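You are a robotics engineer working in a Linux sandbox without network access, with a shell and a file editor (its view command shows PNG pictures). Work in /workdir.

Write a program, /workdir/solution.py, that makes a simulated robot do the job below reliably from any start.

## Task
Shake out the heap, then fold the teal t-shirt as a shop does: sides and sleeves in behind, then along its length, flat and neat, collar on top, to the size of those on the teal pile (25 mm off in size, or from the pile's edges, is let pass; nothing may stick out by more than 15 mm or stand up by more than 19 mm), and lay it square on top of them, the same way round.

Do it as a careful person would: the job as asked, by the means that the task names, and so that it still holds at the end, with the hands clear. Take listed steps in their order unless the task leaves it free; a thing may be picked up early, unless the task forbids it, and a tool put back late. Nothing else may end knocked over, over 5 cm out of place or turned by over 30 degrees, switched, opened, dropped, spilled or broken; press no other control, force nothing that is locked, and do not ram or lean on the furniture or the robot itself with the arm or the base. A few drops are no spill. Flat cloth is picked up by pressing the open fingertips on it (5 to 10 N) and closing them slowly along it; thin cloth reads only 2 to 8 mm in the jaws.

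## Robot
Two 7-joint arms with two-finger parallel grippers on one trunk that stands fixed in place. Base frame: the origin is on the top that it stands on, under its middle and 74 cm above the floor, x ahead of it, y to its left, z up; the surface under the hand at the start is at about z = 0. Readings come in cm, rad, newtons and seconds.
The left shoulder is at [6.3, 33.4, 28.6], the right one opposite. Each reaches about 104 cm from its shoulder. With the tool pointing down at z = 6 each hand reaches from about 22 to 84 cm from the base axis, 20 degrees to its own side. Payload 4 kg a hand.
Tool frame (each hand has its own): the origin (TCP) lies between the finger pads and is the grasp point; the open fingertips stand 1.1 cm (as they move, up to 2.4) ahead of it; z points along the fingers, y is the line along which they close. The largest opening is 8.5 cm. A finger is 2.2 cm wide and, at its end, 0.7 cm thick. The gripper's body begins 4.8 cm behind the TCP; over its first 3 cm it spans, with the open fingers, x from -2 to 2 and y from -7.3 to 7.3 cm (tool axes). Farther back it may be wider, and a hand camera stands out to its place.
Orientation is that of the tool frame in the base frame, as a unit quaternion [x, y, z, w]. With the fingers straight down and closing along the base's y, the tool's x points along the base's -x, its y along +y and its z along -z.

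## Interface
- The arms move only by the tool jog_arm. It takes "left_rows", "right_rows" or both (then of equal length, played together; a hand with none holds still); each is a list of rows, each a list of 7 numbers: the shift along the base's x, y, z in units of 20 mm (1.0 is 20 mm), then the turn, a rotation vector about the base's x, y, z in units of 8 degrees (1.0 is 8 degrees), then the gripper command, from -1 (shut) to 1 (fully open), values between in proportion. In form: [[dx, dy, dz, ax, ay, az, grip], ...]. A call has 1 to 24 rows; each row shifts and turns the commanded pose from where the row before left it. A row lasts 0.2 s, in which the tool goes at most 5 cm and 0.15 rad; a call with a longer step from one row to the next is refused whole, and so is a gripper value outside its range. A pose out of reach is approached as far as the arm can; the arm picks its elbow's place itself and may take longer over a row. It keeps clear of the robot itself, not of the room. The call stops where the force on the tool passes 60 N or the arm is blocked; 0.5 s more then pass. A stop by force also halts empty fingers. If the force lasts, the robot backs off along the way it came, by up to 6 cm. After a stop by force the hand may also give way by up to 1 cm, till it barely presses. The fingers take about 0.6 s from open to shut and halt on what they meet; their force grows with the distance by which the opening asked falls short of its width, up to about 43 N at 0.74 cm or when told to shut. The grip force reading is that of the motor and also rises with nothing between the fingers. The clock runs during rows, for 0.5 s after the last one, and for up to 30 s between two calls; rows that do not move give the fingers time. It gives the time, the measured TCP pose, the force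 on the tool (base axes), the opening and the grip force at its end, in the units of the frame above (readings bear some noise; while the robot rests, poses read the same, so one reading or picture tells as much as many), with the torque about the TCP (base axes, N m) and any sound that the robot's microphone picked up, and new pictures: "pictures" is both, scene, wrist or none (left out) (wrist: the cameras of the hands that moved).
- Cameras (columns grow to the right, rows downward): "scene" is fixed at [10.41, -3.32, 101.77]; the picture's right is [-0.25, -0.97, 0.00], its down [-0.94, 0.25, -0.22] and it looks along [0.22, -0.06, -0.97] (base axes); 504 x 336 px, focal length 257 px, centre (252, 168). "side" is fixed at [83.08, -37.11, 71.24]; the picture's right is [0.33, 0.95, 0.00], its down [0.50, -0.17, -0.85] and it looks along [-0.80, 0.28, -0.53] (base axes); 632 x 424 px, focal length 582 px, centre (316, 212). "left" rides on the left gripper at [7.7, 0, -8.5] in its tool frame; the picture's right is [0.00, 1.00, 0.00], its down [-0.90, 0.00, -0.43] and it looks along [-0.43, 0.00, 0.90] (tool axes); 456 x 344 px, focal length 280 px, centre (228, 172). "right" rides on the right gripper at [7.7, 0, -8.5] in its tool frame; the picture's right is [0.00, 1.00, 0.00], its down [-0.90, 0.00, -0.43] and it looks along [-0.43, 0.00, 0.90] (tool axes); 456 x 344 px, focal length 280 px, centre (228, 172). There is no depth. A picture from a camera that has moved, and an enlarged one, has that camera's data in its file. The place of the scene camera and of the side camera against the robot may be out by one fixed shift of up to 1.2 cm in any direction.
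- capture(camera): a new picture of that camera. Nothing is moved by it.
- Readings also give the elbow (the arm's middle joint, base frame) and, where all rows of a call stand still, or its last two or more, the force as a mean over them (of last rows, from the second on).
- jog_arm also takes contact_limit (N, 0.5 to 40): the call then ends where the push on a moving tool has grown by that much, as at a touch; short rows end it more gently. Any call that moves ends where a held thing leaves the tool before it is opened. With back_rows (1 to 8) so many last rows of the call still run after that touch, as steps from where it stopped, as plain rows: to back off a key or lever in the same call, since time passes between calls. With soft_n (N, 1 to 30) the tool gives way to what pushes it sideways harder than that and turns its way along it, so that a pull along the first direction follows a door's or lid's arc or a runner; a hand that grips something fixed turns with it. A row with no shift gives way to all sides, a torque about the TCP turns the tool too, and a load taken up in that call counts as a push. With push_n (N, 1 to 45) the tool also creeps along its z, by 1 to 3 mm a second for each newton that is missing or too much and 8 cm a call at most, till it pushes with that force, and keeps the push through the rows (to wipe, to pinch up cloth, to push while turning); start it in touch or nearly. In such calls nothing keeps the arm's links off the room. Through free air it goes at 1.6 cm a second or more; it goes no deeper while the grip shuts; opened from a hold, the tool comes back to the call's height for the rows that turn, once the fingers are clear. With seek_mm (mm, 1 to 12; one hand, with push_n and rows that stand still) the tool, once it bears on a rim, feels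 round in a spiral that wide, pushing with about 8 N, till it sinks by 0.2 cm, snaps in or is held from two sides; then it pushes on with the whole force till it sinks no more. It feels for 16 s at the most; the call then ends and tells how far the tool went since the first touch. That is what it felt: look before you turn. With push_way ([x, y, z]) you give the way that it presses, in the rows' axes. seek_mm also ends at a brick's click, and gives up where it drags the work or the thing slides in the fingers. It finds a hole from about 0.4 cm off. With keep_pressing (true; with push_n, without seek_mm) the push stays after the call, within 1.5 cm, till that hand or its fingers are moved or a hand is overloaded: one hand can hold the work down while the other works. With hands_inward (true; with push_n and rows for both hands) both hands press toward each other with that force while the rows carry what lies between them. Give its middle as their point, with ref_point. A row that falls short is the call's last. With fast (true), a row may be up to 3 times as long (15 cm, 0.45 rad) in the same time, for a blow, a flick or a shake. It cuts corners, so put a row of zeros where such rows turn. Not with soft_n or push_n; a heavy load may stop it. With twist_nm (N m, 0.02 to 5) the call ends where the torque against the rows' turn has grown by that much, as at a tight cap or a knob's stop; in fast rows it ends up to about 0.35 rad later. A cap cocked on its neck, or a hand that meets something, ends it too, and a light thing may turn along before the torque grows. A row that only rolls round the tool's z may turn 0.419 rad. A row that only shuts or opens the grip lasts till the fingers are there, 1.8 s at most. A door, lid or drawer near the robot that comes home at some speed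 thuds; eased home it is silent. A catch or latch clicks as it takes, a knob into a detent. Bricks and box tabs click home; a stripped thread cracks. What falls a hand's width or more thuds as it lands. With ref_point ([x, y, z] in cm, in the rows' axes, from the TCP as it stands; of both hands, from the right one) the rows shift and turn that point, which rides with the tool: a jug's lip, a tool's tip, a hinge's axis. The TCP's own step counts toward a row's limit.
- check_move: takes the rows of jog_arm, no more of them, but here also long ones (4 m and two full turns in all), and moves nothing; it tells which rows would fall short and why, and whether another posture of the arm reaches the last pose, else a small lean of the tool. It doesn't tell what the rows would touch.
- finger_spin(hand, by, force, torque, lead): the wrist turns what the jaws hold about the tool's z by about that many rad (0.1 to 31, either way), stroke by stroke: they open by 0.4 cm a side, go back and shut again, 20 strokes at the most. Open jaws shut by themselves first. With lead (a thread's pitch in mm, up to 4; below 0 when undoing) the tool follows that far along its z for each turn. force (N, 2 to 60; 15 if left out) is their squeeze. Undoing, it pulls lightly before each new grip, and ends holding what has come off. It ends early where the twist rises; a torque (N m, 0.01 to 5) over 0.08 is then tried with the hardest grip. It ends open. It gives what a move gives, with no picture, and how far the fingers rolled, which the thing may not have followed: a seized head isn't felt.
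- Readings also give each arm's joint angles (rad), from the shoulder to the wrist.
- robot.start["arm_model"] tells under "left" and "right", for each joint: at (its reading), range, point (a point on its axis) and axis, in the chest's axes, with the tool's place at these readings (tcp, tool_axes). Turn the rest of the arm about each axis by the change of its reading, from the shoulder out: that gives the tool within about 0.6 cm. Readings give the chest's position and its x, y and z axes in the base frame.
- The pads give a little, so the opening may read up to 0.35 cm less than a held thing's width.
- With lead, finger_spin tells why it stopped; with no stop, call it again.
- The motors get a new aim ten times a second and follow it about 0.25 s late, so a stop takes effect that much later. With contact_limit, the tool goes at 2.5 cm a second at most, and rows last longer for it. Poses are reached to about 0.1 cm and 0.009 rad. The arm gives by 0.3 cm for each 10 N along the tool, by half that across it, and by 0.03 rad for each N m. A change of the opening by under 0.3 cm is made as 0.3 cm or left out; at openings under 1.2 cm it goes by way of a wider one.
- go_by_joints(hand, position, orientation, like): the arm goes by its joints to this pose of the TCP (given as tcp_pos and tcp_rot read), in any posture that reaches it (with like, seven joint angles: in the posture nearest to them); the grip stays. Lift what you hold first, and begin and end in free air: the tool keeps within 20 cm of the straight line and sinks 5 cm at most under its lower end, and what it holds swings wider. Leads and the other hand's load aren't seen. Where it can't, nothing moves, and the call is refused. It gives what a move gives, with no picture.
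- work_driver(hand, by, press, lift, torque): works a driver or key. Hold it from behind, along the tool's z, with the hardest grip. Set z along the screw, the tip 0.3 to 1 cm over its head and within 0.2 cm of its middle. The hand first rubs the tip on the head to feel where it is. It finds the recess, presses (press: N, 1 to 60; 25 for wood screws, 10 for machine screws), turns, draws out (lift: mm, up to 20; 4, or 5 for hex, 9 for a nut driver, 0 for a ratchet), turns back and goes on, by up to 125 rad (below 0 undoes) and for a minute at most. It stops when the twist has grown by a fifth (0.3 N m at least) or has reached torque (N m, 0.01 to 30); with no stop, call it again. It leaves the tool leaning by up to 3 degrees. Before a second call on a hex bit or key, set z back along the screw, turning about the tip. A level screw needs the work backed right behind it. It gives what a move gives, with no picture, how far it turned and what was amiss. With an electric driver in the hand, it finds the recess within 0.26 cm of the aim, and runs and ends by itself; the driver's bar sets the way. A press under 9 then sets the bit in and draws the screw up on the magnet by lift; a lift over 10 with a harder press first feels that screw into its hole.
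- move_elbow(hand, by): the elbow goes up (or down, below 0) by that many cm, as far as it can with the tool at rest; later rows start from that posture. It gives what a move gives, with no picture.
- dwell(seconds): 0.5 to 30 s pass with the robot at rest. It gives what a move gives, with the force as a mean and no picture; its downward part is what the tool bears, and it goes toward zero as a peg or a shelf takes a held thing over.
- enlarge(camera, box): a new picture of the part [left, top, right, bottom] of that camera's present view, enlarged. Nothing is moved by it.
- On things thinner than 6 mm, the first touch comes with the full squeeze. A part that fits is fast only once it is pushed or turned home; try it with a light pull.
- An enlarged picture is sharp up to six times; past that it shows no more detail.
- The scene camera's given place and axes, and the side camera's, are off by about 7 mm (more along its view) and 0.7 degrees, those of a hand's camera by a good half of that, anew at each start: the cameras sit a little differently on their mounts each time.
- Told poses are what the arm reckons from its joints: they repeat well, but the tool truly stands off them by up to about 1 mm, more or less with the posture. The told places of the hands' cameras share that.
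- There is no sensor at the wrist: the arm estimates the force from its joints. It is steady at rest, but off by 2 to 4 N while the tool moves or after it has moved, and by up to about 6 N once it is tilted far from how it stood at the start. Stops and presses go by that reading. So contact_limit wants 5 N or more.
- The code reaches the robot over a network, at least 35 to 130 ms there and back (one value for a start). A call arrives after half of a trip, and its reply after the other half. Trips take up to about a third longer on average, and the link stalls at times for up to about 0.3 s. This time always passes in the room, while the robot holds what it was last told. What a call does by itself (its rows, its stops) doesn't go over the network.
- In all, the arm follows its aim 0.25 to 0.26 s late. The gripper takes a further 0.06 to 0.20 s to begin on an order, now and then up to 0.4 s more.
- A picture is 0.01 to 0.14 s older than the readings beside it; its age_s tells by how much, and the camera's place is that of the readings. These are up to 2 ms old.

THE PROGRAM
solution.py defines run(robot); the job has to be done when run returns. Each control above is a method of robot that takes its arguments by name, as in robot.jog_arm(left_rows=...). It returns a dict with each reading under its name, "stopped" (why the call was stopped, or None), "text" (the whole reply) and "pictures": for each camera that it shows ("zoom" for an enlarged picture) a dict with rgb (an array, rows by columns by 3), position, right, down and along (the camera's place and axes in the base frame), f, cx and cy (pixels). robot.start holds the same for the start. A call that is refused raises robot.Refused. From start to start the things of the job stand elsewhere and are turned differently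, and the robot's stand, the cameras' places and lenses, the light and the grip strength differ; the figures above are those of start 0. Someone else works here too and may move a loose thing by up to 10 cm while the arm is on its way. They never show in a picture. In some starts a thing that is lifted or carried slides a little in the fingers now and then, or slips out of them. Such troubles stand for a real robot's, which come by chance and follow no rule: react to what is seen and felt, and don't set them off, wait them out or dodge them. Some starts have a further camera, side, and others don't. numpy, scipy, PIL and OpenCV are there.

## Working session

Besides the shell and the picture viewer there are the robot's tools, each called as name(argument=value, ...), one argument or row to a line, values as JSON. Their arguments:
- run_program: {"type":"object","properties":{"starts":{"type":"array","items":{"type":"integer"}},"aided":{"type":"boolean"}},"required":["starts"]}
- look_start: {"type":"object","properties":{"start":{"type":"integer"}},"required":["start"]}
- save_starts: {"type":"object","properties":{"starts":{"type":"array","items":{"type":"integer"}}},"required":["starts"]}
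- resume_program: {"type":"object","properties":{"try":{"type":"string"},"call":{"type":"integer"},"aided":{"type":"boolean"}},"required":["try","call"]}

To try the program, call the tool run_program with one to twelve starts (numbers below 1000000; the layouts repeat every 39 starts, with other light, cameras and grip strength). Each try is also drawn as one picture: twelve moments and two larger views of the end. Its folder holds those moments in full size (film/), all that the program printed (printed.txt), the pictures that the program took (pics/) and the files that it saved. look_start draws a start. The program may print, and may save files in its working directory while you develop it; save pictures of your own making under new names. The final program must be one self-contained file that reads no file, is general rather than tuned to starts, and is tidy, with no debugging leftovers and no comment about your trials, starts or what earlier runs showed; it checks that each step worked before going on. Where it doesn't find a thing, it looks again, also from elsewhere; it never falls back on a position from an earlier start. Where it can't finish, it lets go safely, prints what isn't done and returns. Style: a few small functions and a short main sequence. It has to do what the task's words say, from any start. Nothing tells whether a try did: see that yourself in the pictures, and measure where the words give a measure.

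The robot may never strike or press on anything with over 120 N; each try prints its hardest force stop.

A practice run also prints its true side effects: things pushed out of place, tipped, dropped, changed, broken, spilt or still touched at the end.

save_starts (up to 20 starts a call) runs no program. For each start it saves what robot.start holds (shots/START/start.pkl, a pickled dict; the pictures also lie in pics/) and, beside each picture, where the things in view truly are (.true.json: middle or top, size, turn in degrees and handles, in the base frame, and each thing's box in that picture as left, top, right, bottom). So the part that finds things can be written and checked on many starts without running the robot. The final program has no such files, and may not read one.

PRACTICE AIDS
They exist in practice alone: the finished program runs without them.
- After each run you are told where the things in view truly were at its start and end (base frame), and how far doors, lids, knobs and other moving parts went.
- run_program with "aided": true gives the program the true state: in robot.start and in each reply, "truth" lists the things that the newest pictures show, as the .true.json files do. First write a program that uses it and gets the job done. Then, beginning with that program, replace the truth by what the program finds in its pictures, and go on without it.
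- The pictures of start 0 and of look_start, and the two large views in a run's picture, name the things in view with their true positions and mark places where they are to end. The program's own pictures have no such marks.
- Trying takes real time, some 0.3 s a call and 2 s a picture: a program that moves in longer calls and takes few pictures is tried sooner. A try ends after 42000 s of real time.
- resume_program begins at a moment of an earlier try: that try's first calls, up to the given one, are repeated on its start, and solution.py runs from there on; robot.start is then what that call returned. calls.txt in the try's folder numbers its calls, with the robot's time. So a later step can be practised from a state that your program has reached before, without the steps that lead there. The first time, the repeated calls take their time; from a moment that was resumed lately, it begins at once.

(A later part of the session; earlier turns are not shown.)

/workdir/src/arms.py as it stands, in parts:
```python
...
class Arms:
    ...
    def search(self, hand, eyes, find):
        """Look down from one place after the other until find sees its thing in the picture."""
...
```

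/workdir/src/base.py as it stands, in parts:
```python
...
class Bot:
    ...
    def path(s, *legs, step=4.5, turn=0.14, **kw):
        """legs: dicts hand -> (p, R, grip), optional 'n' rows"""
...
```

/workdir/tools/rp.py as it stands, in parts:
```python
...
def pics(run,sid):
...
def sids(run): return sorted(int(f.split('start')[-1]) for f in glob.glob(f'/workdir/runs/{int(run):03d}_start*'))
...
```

```bash
cd /workdir; cat tools/hem.py | head -30; cat > tools/hem2.py <<'E'
"""hem corners across the shirt at strip, hem look, mid fold, packet and hang"""
import sys,re,numpy as np; sys.path.insert(0,'/workdir/tools')
from rp import pics,sids
def way(h): return np.array([np.cos(np.radians(h)),np.sin(np.radians(h))])
for run in sys.argv[1:]:
  for sid in sids(run):
    log=open(f'/workdir/runs/{int(run):03d}_start{sid}/log.txt').read()
    s=re.search(r'## strip box=\{middle=(\[.*?\]) heading=(\S+) length=(\S+) width=(\S+)\} sides=(.*)',log); p=re.search(r'## packet box=\{middle=(\[.*?\]) heading=(\S+) length=(\S+) width=(\S+)\}',log)
    if not p: continue
    P=pics(run,sid); g=lambda pat,k=0:[x[2] for x in P if re.search(pat,x[0])][k]
    def rel(t,m,h,idx=(0,1)): return [[round(float((np.array(c[:2])-m[:2])@way(h)),1),round(float((np.array(c[:2])-m[:2])@way(h-90)),1),c[2]] for c in [t['own_corners'][i] for i in idx]]
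    m,h=np.array(eval(s.group(1))),float(s.group(2))%180; pm,ph=np.array(eval(p.group(1))),float(p.group(2))
    e=eval(re.search(r'## corners edges=(.*)',log).group(1)); e=[round(float((np.array(c[:2])-m[:2])@way(h-90)),1) for c in e]
    w=re.findall(r'## took widths=(\[.*?\])',log[log.index('## corners'):log.index('## packet')])
    print(sid,'sides',eval(s.group(5))[-1],'strip',rel(g('fold_second_side-overview'),m,h),'grips',e,w,'packet',rel(g('check_packet'),pm,ph))
E
python tools/hem2.py 022 023; grep -A40 "## strip" runs/023_start211/log.txt | sed -E 's/ F\[[^]]*\]//g; s/real=[0-9]+ //' | cut -c1-230
```

```text
import sys,re,os; sys.path.insert(0,os.path.dirname(__file__))
from rp import *
run=sys.argv[1]; ims=[]
for sid in sids(run):
    log=open(f'/workdir/runs/{int(run):03d}_start{sid}/log.txt').read()
    P=[p for p in pics(run,sid) if p[0].startswith('fold_length-look')]
    if not P: continue
    c=load(P[0][1]); k=1.5; im=np.ascontiguousarray(cv2.resize(c['rgb'],None,fx=k,fy=k,interpolation=cv2.INTER_CUBIC))
    ls=[l for l in log.splitlines() if 'fold_length/take_corners/scoop/take/pinch' in l]
    ws=[re.findall(r'w([\d.]+/[\d.]+)',l) for l in ls if '/move' not in l]
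    l=[l for l in ls if '/move' in l][1]
    for p in [np.array(eval(x)) for x in re.findall(r'\| (\[.*?\])',l)]:
        op=float(re.search(r' w([\d.]+)/',l).group(1))
        for s in (1,-1):
            q=[project(c,[p[0]+a,p[1]-0.3+s*(op/2+b),0.5])*k for a,b in((-1.1,0),(1.1,0),(1.1,0.7),(-1.1,0.7))]; cv2.polylines(im,[np.int32(q)],True,(255,0,0),1)
    im=np.ascontiguousarray(im[40:440,200:520]); cv2.putText(im,f"{sid} L{ws[-1][0]} R{ws[-1][1]}",(3,14),0,0.45,(255,0,255),1); ims.append(im)
    end=re.findall(r'w([\d.]+)/',[l for l in log.splitlines() if ' fold_length/move' in l][-1])
    print(sid,ws,'end',end,[re.findall(r'\| \[[^\]]*, ([\d.]+)\] F\[[^\]]*, ([-\d.]+)\]',x) for x in ls if '/move' not in x][0])
save('/workdir/view/a.png',tile(ims,4))
158 sides [-0.2, 24.5] strip [[33.4, -1.9, 0.9], [33.6, 2.5, 1.6]] grips [-9.8, 9.8] ['[48.0, 48.0]'] packet [[-15.7, -3.2, 1.3], [-14.5, 2.6, 0.4]]
159 sides [0.2, 24.8] strip [[33.9, -2.4, 0.8], [33.3, 3.3, 1.8]] grips [-9.6, 10.3] ['[35.0, 35.0]'] packet [[-14.8, -5.2, 1.7], [-13.7, 2.7, 0.4]]
162 sides [0.5, 25.1] strip [[33.4, -0.6, 0.8], [33.7, 4.8, 1.9]] grips [-10.4, 10.4] ['[24.0, 20.0]'] packet [[-12.7, -2.2, 2.2], [-10.5, 5.3, 0.9]]
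163 sides [-0.4, 25.4] strip [[33.7, -2.3, 0.8], [32.8, 7.2, 1.0]] grips [-9.8, 11.6] ['[28.0, 25.0]'] packet [[-12.6, -4.3, 1.9], [-11.9, 9.2, 0.9]]
164 sides [0.1, 25.3] strip [[33.4, -2.9, 0.8], [34.1, 4.3, 1.9]] grips [-11.0, 9.4] ['[23.0, 23.0]'] packet [[-14.3, -3.6, 1.5], [-13.7, 5.3, 0.7]]
166 sides [0.1, 25.3] strip [[33.6, -1.5, 1.0], [33.4, 4.1, 1.5]] grips [-9.2, 10.8] ['[52.0, 20.0]'] packet [[-15.5, -4.3, 1.7], [-9.0, 9.4, 2.0]]
169 sides [-0.1, 25.7] strip [[31.8, -1.7, 0.7], [32.4, 8.7, 1.1]] grips [-10.1, 10.7] ['[21.0, 29.0]'] packet [[-9.7, -1.6, 1.9], [-13.1, 8.4, 0.8]]
177 sides [0.3, 25.4] strip [[33.4, -2.1, 2.0], [33.4, 4.6, 1.7]] grips [-9.0, 10.9] ['[24.0, 28.0]'] packet [[-12.3, -3.8, 0.9], [-13.6, 3.4, 0.8]]
178 sides [0.1, 25.4] strip [[32.7, -2.7, 0.8], [32.7, 3.2, 1.7]] grips [-10.6, 9.9] ['[33.0, 35.0]'] packet [[-11.8, -4.8, 1.7], [-12.8, 5.8, 0.6]]
182 sides [-0.1, 25.1] strip [[33.8, -0.9, 0.8], [32.5, 4.5, 1.7]] grips [-10.0, 10.6] ['[25.0, 45.0]'] packet [[-13.0, -3.4, 0.4], [-13.1, 4.0, 0.6]]
186 sides [0.4, 25.9] strip [[33.7, -7.0, 0.7], [32.9, 1.6, 1.5]] grips [-12.5, 8.9] ['[35.0, 23.0]'] packet [[-13.6, -5.4, 1.0], [-9.0, 8.9, 0.9]]
193 sides [0.4, 24.7] strip [[33.8, -4.3, 1.0], [31.7, -1.1, 1.1]] grips [-11.4, 7.7] ['[32.0, 20.0]'] packet [[-14.6, -3.9, 0.4], [-11.9, 1.2, 0.3]]
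195 sides [0.0, 23.3] strip [[34.3, -1.9, 1.9], [33.5, 2.4, 1.8]] grips [-9.7, 8.1] ['[43.0, 47.0]'] packet [[-15.4, -2.3, 0.5], [-14.8, 2.4, 0.5]]
202 sides [0.2, 25.7] strip [[34.6, -2.2, 0.8], [34.5, 3.9, 1.7]] grips [-10.6, 10.8] ['[24.0, 24.0]'] packet [[-13.8, -3.4, 0.6], [-11.6, 6.6, 0.9]]
203 sides [-0.0, 23.4] strip [[31.9, -1.5, 0.9], [32.1, 2.4, 2.3]] grips [-10.5, 7.9] ['[30.0, 22.0]'] packet [[-13.3, -0.8, 1.3], [-11.0, 6.8, 0.9]]
204 sides [0.1, 25.3] strip [[33.6, -0.9, 0.9], [33.4, 5.3, 2.2]] grips [-10.1, 10.4] ['[31.0, 28.0]'] packet [[-13.5, -4.8, 1.4], [-12.7, 6.4, 0.6]]
208 sides [-0.2, 25.4] strip [[34.0, -0.8, 0.8], [33.5, 4.4, 1.8]] grips [-9.4, 10.8] ['[41.0, 22.0]'] packet [[-14.5, -2.8, 0.4], [-11.9, 9.9, 1.0]]
211 sides [-0.1, 25.7] strip [[34.5, -2.4, 1.0], [34.1, 3.7, 1.7]] grips [-11.8, 9.9] ['[36.0, 22.0]'] packet [[-12.8, -2.2, 0.5], [-11.1, 10.8, 1.0]]
214 sides [-0.1, 25.1] strip [[34.2, -1.6, 0.8], [33.7, 3.6, 1.9]] grips [-9.7, 10.2] ['[32.0, 36.0]'] packet [[-15.1, -3.4, 0.6], [-11.1, 9.9, 1.3]]
217 sides [-0.2, 25.4] strip [[33.5, -1.6, 1.1], [32.9, 5.0, 1.1]] grips [-10.2, 10.1] ['[40.0, 29.0]'] packet [[-14.1, -2.5, 1.1], [-14.7, 5.5, 0.6]]
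225 sides [0.2, 26.0] strip [[34.2, -4.8, 1.7], [34.0, 1.6, 1.3]] grips [-10.5, 10.0] ['[28.0, 45.0]'] packet [[-14.6, -3.5, 1.2], [-15.1, 3.1, 0.4]]
## strip box={middle=[30.3, -28.6, 0.0] heading=89.68 length=68.65 width=26.11} sides=[[-0.1, 25.7], [0.1, 25.7], [11.8, 25.9], [0.3, 25.5], [-0.1, 25.7]]
## collar neck=[29.7, -60.8, 0.0] heading=87.44 score=0.88 yellow=0.0
109 fold_length/pat/move t=264.5 | [41.21, -1.43, 14.73] w8.03/0.0 q[1.4, 0.9, 1.2] | [41.25, -53.49, 14.73] w8.03/0.1 q[-0.5, 0.4, 0.0] 
110 fold_length/pat/move t=270.4 | [41.37, -6.85, 19.68] w8.03/0.1 q[1.4, 0.9, 1.3] | [41.29, -48.12, 19.65] w7.99/0.0 q[-0.4, 0.3, 0.0] 
111 fold_length/move t=272.5 | [41.38, -6.84, 19.69] w8.03/0.0 q[1.4, 0.9, 1.3] | [46.0, -40.0, 30.02] w7.99/0.0 q[-0.2, 0.3, 0.0] 
112 fold_length/look/move t=274.2 | [31.03, 3.11, 31.58] w8.53/0.1 q[2.2, 0.6, 1.8] | [46.0, -39.99, 30.0] w7.99/0.1 q[-0.2, 0.3, 0.0] 
113 PIC fold_length-look_left [[28.1, 5.8, 1.0], [34.3, 5.4, 1.7], [24.4, -48.0, 2.3], [38.7, -47.4, 1.5]] neck [29.9, -61.0, 0.2] open 0.51 top 3.6 box [[17.9, -59.5, 1.7], [43.2, -60.3, 0.9], [43.7, 5.7, 1.0], [16.9, 5.6, 0.3]]
## corners edges=[[18.7, 5.9, 0.0], [40.4, 5.3, 0.0]]
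114 fold_length/take_corners/scoop/take/move t=277.8 | [18.82, 4.94, 15.56] w8.53/0.0 q[2.2, 0.6, 1.6] | [40.46, 4.39, 15.54] w7.99/0.2 q[0.8, 0.7, -0.2] 
## unwind hand=left off=1.61
115 fold_length/take_corners/scoop/take/unwind/go t=282.7 | [18.82, 4.91, 15.51] w8.53/0.1 q[1.1, 0.2, -0.0] | [40.46, 4.4, 15.53] w7.99/0.1 q[0.8, 0.7, -0.2] 
116 fold_length/take_corners/scoop/take/pinch/move t=284.9 | [18.79, 5.07, 9.24] w4.0/0.0 q[1.0, 0.3, -0.1] | [40.4, 4.61, 9.08] w4.0/0.0 q[0.8, 0.8, -0.2] 
117 fold_length/take_corners/scoop/take/pinch/move t=286.2 | [18.67, 4.96, 3.17] w4.0/0.0 q[1.0, 0.5, -0.1] | [40.37, 4.42, 3.31] w4.0/0.0 q[0.8, 0.9, -0.2] 
118 fold_length/take_corners/scoop/take/pinch t=287.8 | [18.68, 3.01, 2.82] w0.79/2.6 q[1.1, 0.6, -0.1] | [40.63, 2.5, 3.02] w0.25/10.4 q[0.8, 0.8, -0.1] 
119 fold_length/take_corners/scoop/take/pinch/squeeze t=290.1 | [18.72, 2.99, 2.96] w0.36/20.6 q[1.1, 0.6, -0.1] | [40.5, 2.41, 2.78] w0.22/20.9 q[0.8, 0.8, -0.1] 
## took widths=[36.0, 22.0] forces=[20.6, 20.9]
120 fold_length/move t=292.8 | [31.75, 22.89, 31.65] w0.36/20.6 q[0.7, -0.0, 0.2] | [54.14, 22.07, 31.47] w0.22/20.6 q[0.6, 0.9, -0.4] 
121 fold_length/move t=295.6 | [29.85, -3.89, 20.79] w0.36/20.8 q[1.0, 0.4, 0.0] | [52.19, -5.86, 20.89] w0.22/20.2 q[0.4, 0.6, -0.2] 
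122 PIC fold_length_right [[37.5, -1.4, 18.2], [49.5, -8.7, 17.4], [31.8, -11.9, 2.2], [46.3, -13.0, 1.5]] neck [36.4, -25.9, 0.2] open 0.3 top 19.6 box [[49.7, -26.3, 0.9], [54.0, 10.8, 1.7], [26.9, 12.6, 1.2], [24.6, -23.2, 1.6]
## collar neck=[36.3, -25.9, 0.0] heading=81.74 score=0.84 yellow=0.0
123 fold_length/move t=298.3 | [25.45, -19.04, 4.91] w0.36/20.8 q[1.2, 1.0, 0.0] | [47.17, -23.27, 4.62] w0.22/20.6 q[-0.5, 0.8, -0.6] 
124 fold_length/lay_edge/set_grip t=299.4 | [25.46, -19.03, 4.9] w4.03/0.1 q[1.2, 1.0, 0.0] | [47.18, -23.25, 4.62] w4.0/0.0 q[-0.5, 0.8, -0.6] 
125 fold_length/lay_edge/move t=301.2 | [24.79, -24.07, 10.82] w4.03/0.0 q[1.2, 1.1, -0.0] | [46.53, -28.27, 10.74] w4.0/0.1 q[-0.6, 0.7, -0.6] 
126 check_packet/move t=303.1 | [38.07, -10.51, 24.06] w8.53/0.1 q[0.9, 0.6, 0.0] | [46.06, -48.03, 23.98] w8.5/0.0 q[-0.7, 0.4, -0.5] 
127 check_packet/look/move t=304.6 | [36.3, -10.56, 39.54] w8.53/0.0 q[1.2, 0.4, 0.1] | [45.97, -47.99, 23.98] w8.5/0.1 q[-0.7, 0.4, -0.5] 
128 PIC check_packet-look_left [[33.3, -22.4, 0.5], [46.4, -22.1, 1.0], [31.4, -12.4, 1.2], [46.3, -13.1, 1.3]] neck [36.4, -25.9, 0.2] open 0.27 top 4.0 box [[49.7, -26.3, 0.9], [52.4, 6.8, 2.3], [26.5, 8.3, 0.7], [24.8, -24.2, 1
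## packet box={middle=[36.9, -9.9, 0.0] heading=83.73 length=36.87 width=27.7}
129 press_creases/pat/move t=307.4 | [23.92, -16.85, 14.87] w8.03/0.0 q[1.2, 0.7, -0.0] | [47.85, -19.59, 15.07] w7.99/0.1 q[-0.0, 0.5, -0.5] 
130 press_creases/pat/move t=313.3 | [24.71, -11.51, 20.02] w8.03/0.1 q[1.1, 0.5, -0.0] | [48.53, -14.05, 19.89] w7.99/0.0 q[0.1, 0.5, -0.5] 
131 press_creases/move t=316.2 | [24.71, -11.51, 20.02] w8.03/0.0 q[1.1, 0.5, -0.0] | [45.95, -47.95, 23.99] w8.5/0.0 q[-0.7, 0.4, -0.5] 
132 lay_on_pile/measure_pile/look/move t=319.5 | [48.38, 29.34, 47.56] w8.53/0.0 q[0.4, 0.1, 0.4] | [46.0, -47.9, 23.97] w8.5/0.0 q[-0.7, 0.4, -0.5] 
133 PIC lay_on_pile-measure_pile_left [[33.3, -22.4, 0.5], [46.3, -21.5, 0.9], [31.4, -12.4, 1.2], [45.8, -13.0, 1.1]] neck [36.5, -25.9, 0.2] open 0.27 top 4.0 box [[49.7, -26.3, 0.9], [52.5, 6.5, 2.3], [26.4, 8.2, 0.7], [24.0, -
134 lay_on_pile/measure_pile/survey/look/move t=320.9 | [43.38, 29.21, 39.32] w8.53/0.0 q[0.5, -0.1, 0.3] | [46.0, -47.89, 23.96] w8.5/0.1 q[-0.7, 0.4, -0.5] 
135 PIC lay_on_pile-measure_pile_left [[33.3, -22.4, 0.5], [46.3, -21.5, 0.9], [31.4, -12.4, 1.2], [45.8, -13.0, 1.1]] neck [36.5, -25.9, 0.2] open 0.27 top 4.0 box [[49.7, -26.3, 0.9], [52.5, 6.5, 2.3], [26.4, 8.2, 0.7], [24.0, -
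136 lay_on_pile/measure_pile/survey/look/move t=322.2 | [53.87, 29.31, 39.91] w8.53/0.2 q[0.4, 0.2, 0.5] | [46.0, -47.92, 23.98] w8.5/0.1 q[-0.7, 0.4, -0.5] 
137 PIC lay_on_pile-measure_pile_left [[33.3, -22.4, 0.5], [46.3, -21.5, 0.9], [31.4, -12.4, 1.2], [45.8, -13.0, 1.1]] neck [36.5, -25.9, 0.2] open 0.27 top 4.0 box [[49.7, -26.3, 0.9], [52.5, 6.5, 2.3], [26.4, 8.2, 0.7], [24.0, -
138 lay_on_pile/measure_pile/survey/go t=324.9 | [54.0, 29.24, 27.09] w8.53/0.0 q[0.1, 0.4, 0.0] | [45.99, -47.9, 23.96] w8.5/0.1 q[-0.7, 0.4, -0.5] 
## pile pile={middle=[51.5, 29.2, 0.0] heading=-0.0 length=35.7 width=28.5 top=3.73 hem_y=6.25 print=[8.9, 1.2, -2.4] far=71.4}
## true [([52.2, 29.5, 2.9], 91.0), ([50.4, 30.1, 0.9], 89.0)]
## collar neck=[35.3, -26.0, 0.0] heading=82.36 score=0.91 yellow=0.0
139 lay_on_pile/move t=327.8 | [50.7, 7.07, 23.95] w8.53/0.0 q[0.5, 0.5, -0.1] | [46.0, -47.9, 23.96] w8.5/0.0 q[-0.7, 0.4, -0.5] 
```

```bash
cd /workdir; ls -la view model; find runs -name "*.png" | grep -v film.png | wc -l;  find runs -name "*.png" | grep -v film.png | head
```

```text
model:
total 300
drwxr-xr-x  2 agent agent  4096 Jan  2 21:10 .
drwxr-xr-x 11 agent agent  4096 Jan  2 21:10 ..
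-rw-r--r--  1 agent agent 11429 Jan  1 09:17 cloth.py
-rw-r--r--  1 agent agent 30586 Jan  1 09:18 down.pkl
-rw-r--r--  1 agent agent 30586 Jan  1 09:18 packet1.35_0.01.pkl
-rw-r--r--  1 agent agent 30586 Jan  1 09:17 packet1.35_0.04.pkl
-rw-r--r--  1 agent agent 30586 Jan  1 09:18 packet1.6_0.01.pkl
-rw-r--r--  1 agent agent 30586 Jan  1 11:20 pk.pkl
-rw-r--r--  1 agent agent 30586 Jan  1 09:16 strip1.4.pkl
-rw-r--r--  1 agent agent 30586 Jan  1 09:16 strip2.0.pkl
-rw-r--r--  1 agent agent   280 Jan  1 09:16 t0.py
-rw-r--r--  1 agent agent  1036 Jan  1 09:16 t1.py
-rw-r--r--  1 agent agent   943 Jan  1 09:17 t2.py
-rw-r--r--  1 agent agent   960 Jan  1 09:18 t3.py
-rw-r--r--  1 agent agent   977 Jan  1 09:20 t4.py
-rw-r--r--  1 agent agent  1026 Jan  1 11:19 t5.py
-rw-r--r--  1 agent agent 30586 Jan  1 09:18 up.pkl

view:
total 25424
drwxr-xr-x  2 agent agent    4096 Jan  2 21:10 .
drwxr-xr-x 11 agent agent    4096 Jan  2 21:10 ..
-rw-r--r--  1 agent agent 1924428 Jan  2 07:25 a.png
-rw-r--r--  1 agent agent 1899109 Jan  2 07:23 b.png
-rw-r--r--  1 agent agent 1996858 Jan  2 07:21 c.png
-rw-r--r--  1 agent agent 2076894 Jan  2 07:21 d.png
-rw-r--r--  1 agent agent 2566980 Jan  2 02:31 diag.png
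-rw-r--r--  1 agent agent 1960269 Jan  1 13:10 e.png
-rw-r--r--  1 agent agent 1943708 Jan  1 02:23 o0.png
-rw-r--r--  1 agent agent 1945722 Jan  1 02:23 o1.png
-rw-r--r--  1 agent agent 2854431 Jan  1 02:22 sheet0.png
-rw-r--r--  1 agent agent 2960594 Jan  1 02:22 sheet1.png
-rw-r--r--  1 agent agent 3098834 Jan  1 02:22 sheet2.png
-rw-r--r--  1 agent agent  776216 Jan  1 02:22 sheet3.png
1
runs/004_start0/pics/002_right.png
```

```bash
cd /workdir; for s in 195 202 203 204 208 211 214 217 225; do echo == $s; grep -E "^## lumps|PIC tidy|square_up t" runs/023_start$s/log.txt | sed -E 's/.*PIC.* (top [0-9.]+) .*/\1/; s/.*square_up t=.*/SQ/' | uniq | cut -c1-200 | tr '\n' ' '; echo; done; for r in 004_start0 010_* 011_* 013_*; do ls -d runs/$r; tail -n 2 runs/$r/log.txt | cut -c1-100; done; nproc
```

```text
== 195
top 8.1 ## lumps lumps=[[-8.1, 5.5, 7.4], [5.1, 10.9, 7.3], [-7.2, 9.7, 7.2], [-4.8, 3.7, 7.2], [-11.4, -10.4, 6.9], [-4.8, 12.4, 6.9], [-4.5, 7.3, 6.9], [-1.8, -11.0, 6.9], [-8.4, 1.9, 6.8], [3.3, 4.6, 6.8], top 7.5 ## lumps lumps=[[-3.6, 4.6, 6.5], [4.2, 4.6, 6.5], [-8.7, 7.9, 6.4], [-7.5, 4.3, 6.4], [0.6, -4.7, 6.4], [2.7, -7.7, 6.4]] faults=[] top 7.4 ## lumps lumps=[] faults=[] 
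== 202
top 8.0 ## lumps lumps=[[-0.9, -12.8, 7.9], [2.1, 11.8, 7.7], [-6.6, -13.4, 7.6], [-6.3, 10.0, 7.6], [-3.6, 4.9, 7.6], [-3.0, 11.2, 7.6], [0.0, 4.3, 7.4], [2.7, -12.8, 7.4], [-7.2, 6.1, 7.3], [-5.7, 13.6, 7.3 top 7.3 ## lumps lumps=[[13.5, -13.4, 7.1], [-1.5, 4.6, 7.0], [0.9, -13.4, 7.0], [-2.1, -3.2, 6.9], [4.5, -13.1, 6.9], [-1.2, 8.2, 6.8], [16.8, 10.6, 6.8], [-6.0, 10.6, 6.7], [-5.4, 4.6, 6.7], [-4.5, 13.9, 6. top 7.3 ## lumps lumps=[[11.7, -13.4, 7.2], [6.6, -13.4, 7.1], [-1.8, 4.3, 6.9], [-1.2, -13.4, 6.9]] faults=['the turn is off by 6.7'] top 7.3 ## lumps lumps=[[-0.3, -13.4, 7.4]] faults=['the turn is off by 6.5'] top 7.3 ## lumps lumps=[] faults=['the turn is off by 7.0'] 
== 203
top 7.6 ## lumps lumps=[[-6.6, 13.6, 7.3], [-1.5, -10.4, 7.3], [3.0, -10.7, 7.3], [-4.2, 10.9, 7.2], [6.6, -11.6, 7.2], [11.1, 12.1, 7.2], [-5.7, 7.3, 7.1], [-2.1, 6.4, 7.1], [-1.8, 13.6, 7.1], [1.2, 7.6, 7.1 top 7.3 ## lumps lumps=[[12.9, 12.1, 7.0], [7.8, 12.4, 6.8], [4.2, -12.2, 6.7], [-6.6, 13.3, 6.6], [-4.5, 10.3, 6.6], [15.6, -9.2, 6.6], [-4.5, 4.3, 6.5]] faults=[] top 7.0 ## lumps lumps=[] faults=[] 
== 204
top 7.8 ## lumps lumps=[[-8.1, 9.4, 7.7], [17.1, -10.4, 7.7], [-6.9, 12.7, 7.6], [-6.3, 6.1, 7.6], [-9.3, -11.0, 7.5], [-6.6, -13.4, 7.4], [-7.5, -6.5, 7.3], [-6.6, 2.5, 7.3], [-4.5, 9.4, 7.3], [-3.3, 12.7, 7 top 7.2 ## lumps lumps=[[-7.8, 6.4, 6.7], [5.7, -12.5, 6.7], [-7.2, 0.4, 6.5], [-7.2, 10.0, 6.5], [-6.0, -3.2, 6.5], [-5.4, 3.7, 6.5], [1.2, -12.8, 6.5], [3.0, 7.0, 6.5], [6.3, 8.2, 6.5], [9.3, -12.5, 6.5], [ top 7.1 ## lumps lumps=[[16.2, -12.2, 7.2], [-8.4, 7.0, 7.0], [-7.2, 11.8, 7.0]] faults=[] top 7.0 ## lumps lumps=[] faults=[] 
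== 208
top 8.0 SQ top 7.8 ## lumps lumps=[[-5.7, 5.2, 7.8], [-4.5, 1.9, 7.6], [-2.1, 4.6, 7.5], [-7.2, 8.5, 7.3], [-3.6, -12.8, 7.3], [6.3, -12.5, 7.2], [-3.3, 7.9, 7.1], [0.0, -12.2, 7.1], [0.3, 7.3, 7.1], [-7.8, -12.5, 6.9], top 7.3 ## lumps lumps=[[-5.1, 5.5, 6.9], [-1.8, 6.7, 6.6], [-6.3, 2.2, 6.5], [-3.6, -13.4, 6.5], [-2.7, 1.9, 6.5], [2.7, -12.5, 6.5], [9.6, -12.2, 6.5], [-6.6, 8.8, 6.4]] faults=[] top 7.3 ## lumps lumps=[[-5.4, 5.8, 7.0], [-3.6, -13.4, 6.9]] faults=[] top 7.3 ## lumps lumps=[] faults=[] 
== 211
top 8.0 SQ top 7.6 ## lumps lumps=[[-9.0, 13.6, 7.6], [4.5, 12.7, 7.5], [8.1, 11.8, 7.5], [-6.6, -2.9, 7.4], [0.0, -12.5, 7.4], [2.7, -10.1, 7.4], [-7.5, -7.7, 7.3], [-5.4, -11.3, 7.3], [-6.0, 1.9, 7.2], [5.4, -12.5, 7. top 7.1 SQ top 7.1 ## lumps lumps=[[-7.2, -3.8, 7.4], [-7.8, -7.7, 7.1], [-4.5, -6.2, 7.0], [-9.0, 10.0, 6.9], [-8.1, 5.2, 6.9], [-6.9, -12.2, 6.9], [-3.6, -11.0, 6.9], [-9.9, 13.9, 6.8], [-6.6, -0.2, 6.8], [-6.6, 12.7, top 7.1 SQ top 7.1 ## lumps lumps=[[-8.4, -4.7, 6.9]] faults=[] top 7.1 ## lumps lumps=[] faults=[] 
== 214
top 8.2 SQ top 7.8 ## lumps lumps=[[15.9, -10.4, 8.0], [-5.7, -6.2, 7.6], [4.2, 12.7, 7.5], [-6.6, 12.4, 7.4], [-6.0, 3.4, 7.4], [-3.3, 13.9, 7.4], [-6.9, -2.6, 7.3], [-6.3, 7.0, 7.3], [-2.4, -5.0, 7.3], [10.8, 12.1, 7. top 7.3 SQ top 7.2 ## lumps lumps=[[-5.1, -6.2, 7.2], [3.3, 13.0, 7.2], [-3.6, 13.9, 7.1], [7.5, 12.7, 7.1], [-1.8, -7.4, 7.0], [9.9, -11.9, 7.0], [-8.4, -5.0, 6.9], [-8.1, -8.6, 6.9], [-7.5, -1.4, 6.9], [7.2, -8.6, 6.9 top 7.2 ## lumps lumps=[[15.9, -9.2, 7.4], [-2.7, -7.1, 7.1], [12.3, 12.1, 7.1]] faults=[] top 7.1 ## lumps lumps=[] faults=[] 
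== 217
top 8.2 SQ top 7.7 ## lumps lumps=[[-6.0, 7.9, 7.6], [-4.5, -12.5, 7.6], [-8.1, -9.8, 7.5], [-6.0, -6.8, 7.5], [-0.9, -13.4, 7.5], [-9.3, -13.1, 7.3], [-3.3, -9.2, 7.3], [-2.7, 6.7, 7.3], [2.4, -12.2, 7.3], [-6.6, -3.2, top 7.4 SQ top 7.4 ## lumps lumps=[[-6.3, 7.6, 7.4], [-5.1, 4.3, 7.0], [-3.0, 8.8, 7.0], [-7.5, 10.9, 6.9], [-7.2, -10.7, 6.9], [15.3, -10.1, 6.9], [-4.8, -13.4, 6.8], [1.8, 5.2, 6.8], [9.9, 12.1, 6.8], [-10.2, -13.1, 6 top 7.3 SQ top 7.5 ## lumps lumps=[[-5.1, 7.3, 7.5], [-8.1, 9.4, 7.0], [-2.4, 9.7, 6.9]] faults=[] top 7.3 ## lumps lumps=[] faults=[] 
== 225
top 7.9 ## lumps lumps=[[-4.5, -13.4, 8.0], [-1.2, -12.2, 7.7], [2.4, -13.4, 7.7], [-6.3, 5.5, 7.5], [-8.7, -12.8, 7.4], [9.6, -12.8, 7.4], [-6.3, -10.1, 7.3], [6.0, -13.1, 7.3], [-8.4, 13.6, 7.2], [-4.8, 13. top 7.7 ## lumps lumps=[[12.9, -11.9, 7.1], [11.4, -8.6, 6.8], [-7.5, 5.5, 6.7], [-4.8, -14.0, 6.7], [2.7, -13.4, 6.7], [-1.5, -12.8, 6.6], [2.1, 12.7, 6.6], [6.3, 12.1, 6.6], [-8.7, 10.9, 6.5], [-7.8, 1.9, 6 top 7.7 ## lumps lumps=[[14.4, -11.6, 6.8], [-6.9, 6.1, 6.6], [-5.4, -14.0, 6.6], [2.4, -13.4, 6.6]] faults=[] top 7.7 ## lumps lumps=[[12.6, -12.2, 7.1]] faults=[] top 7.7 ## lumps lumps=[] faults=[] 
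runs/004_start0
runs/010_start7
24 test_job/test_job/pat_down/move t=78.5 real=49 | [60.3, 42.05, 12.07] F[0.3, -0.5, 0.9] w8.52/0.0
25 test_job/test_job/pat_down/move t=79.9 real=50 | [60.19, 42.18, 22.19] F[2.1, -0.7, 1.2] w8.52/0.
runs/011_start23
24 test_job/test_job/pat_down/move t=79.2 real=51 | [67.51, 29.2, 12.23] F[0.7, 0.6, 1.8] w8.52/0.1 
25 test_job/test_job/pat_down/move t=81.1 real=52 | [67.57, 29.39, 22.14] F[-0.2, 0.3, 0.0] w8.52/0.
runs/013_start0
2tail: cannot open 'runs/004_start0/log.txt' for reading: No such file or directory
tail: cannot open 'runs/013_*/log.txt' for reading: No such file or directory
```

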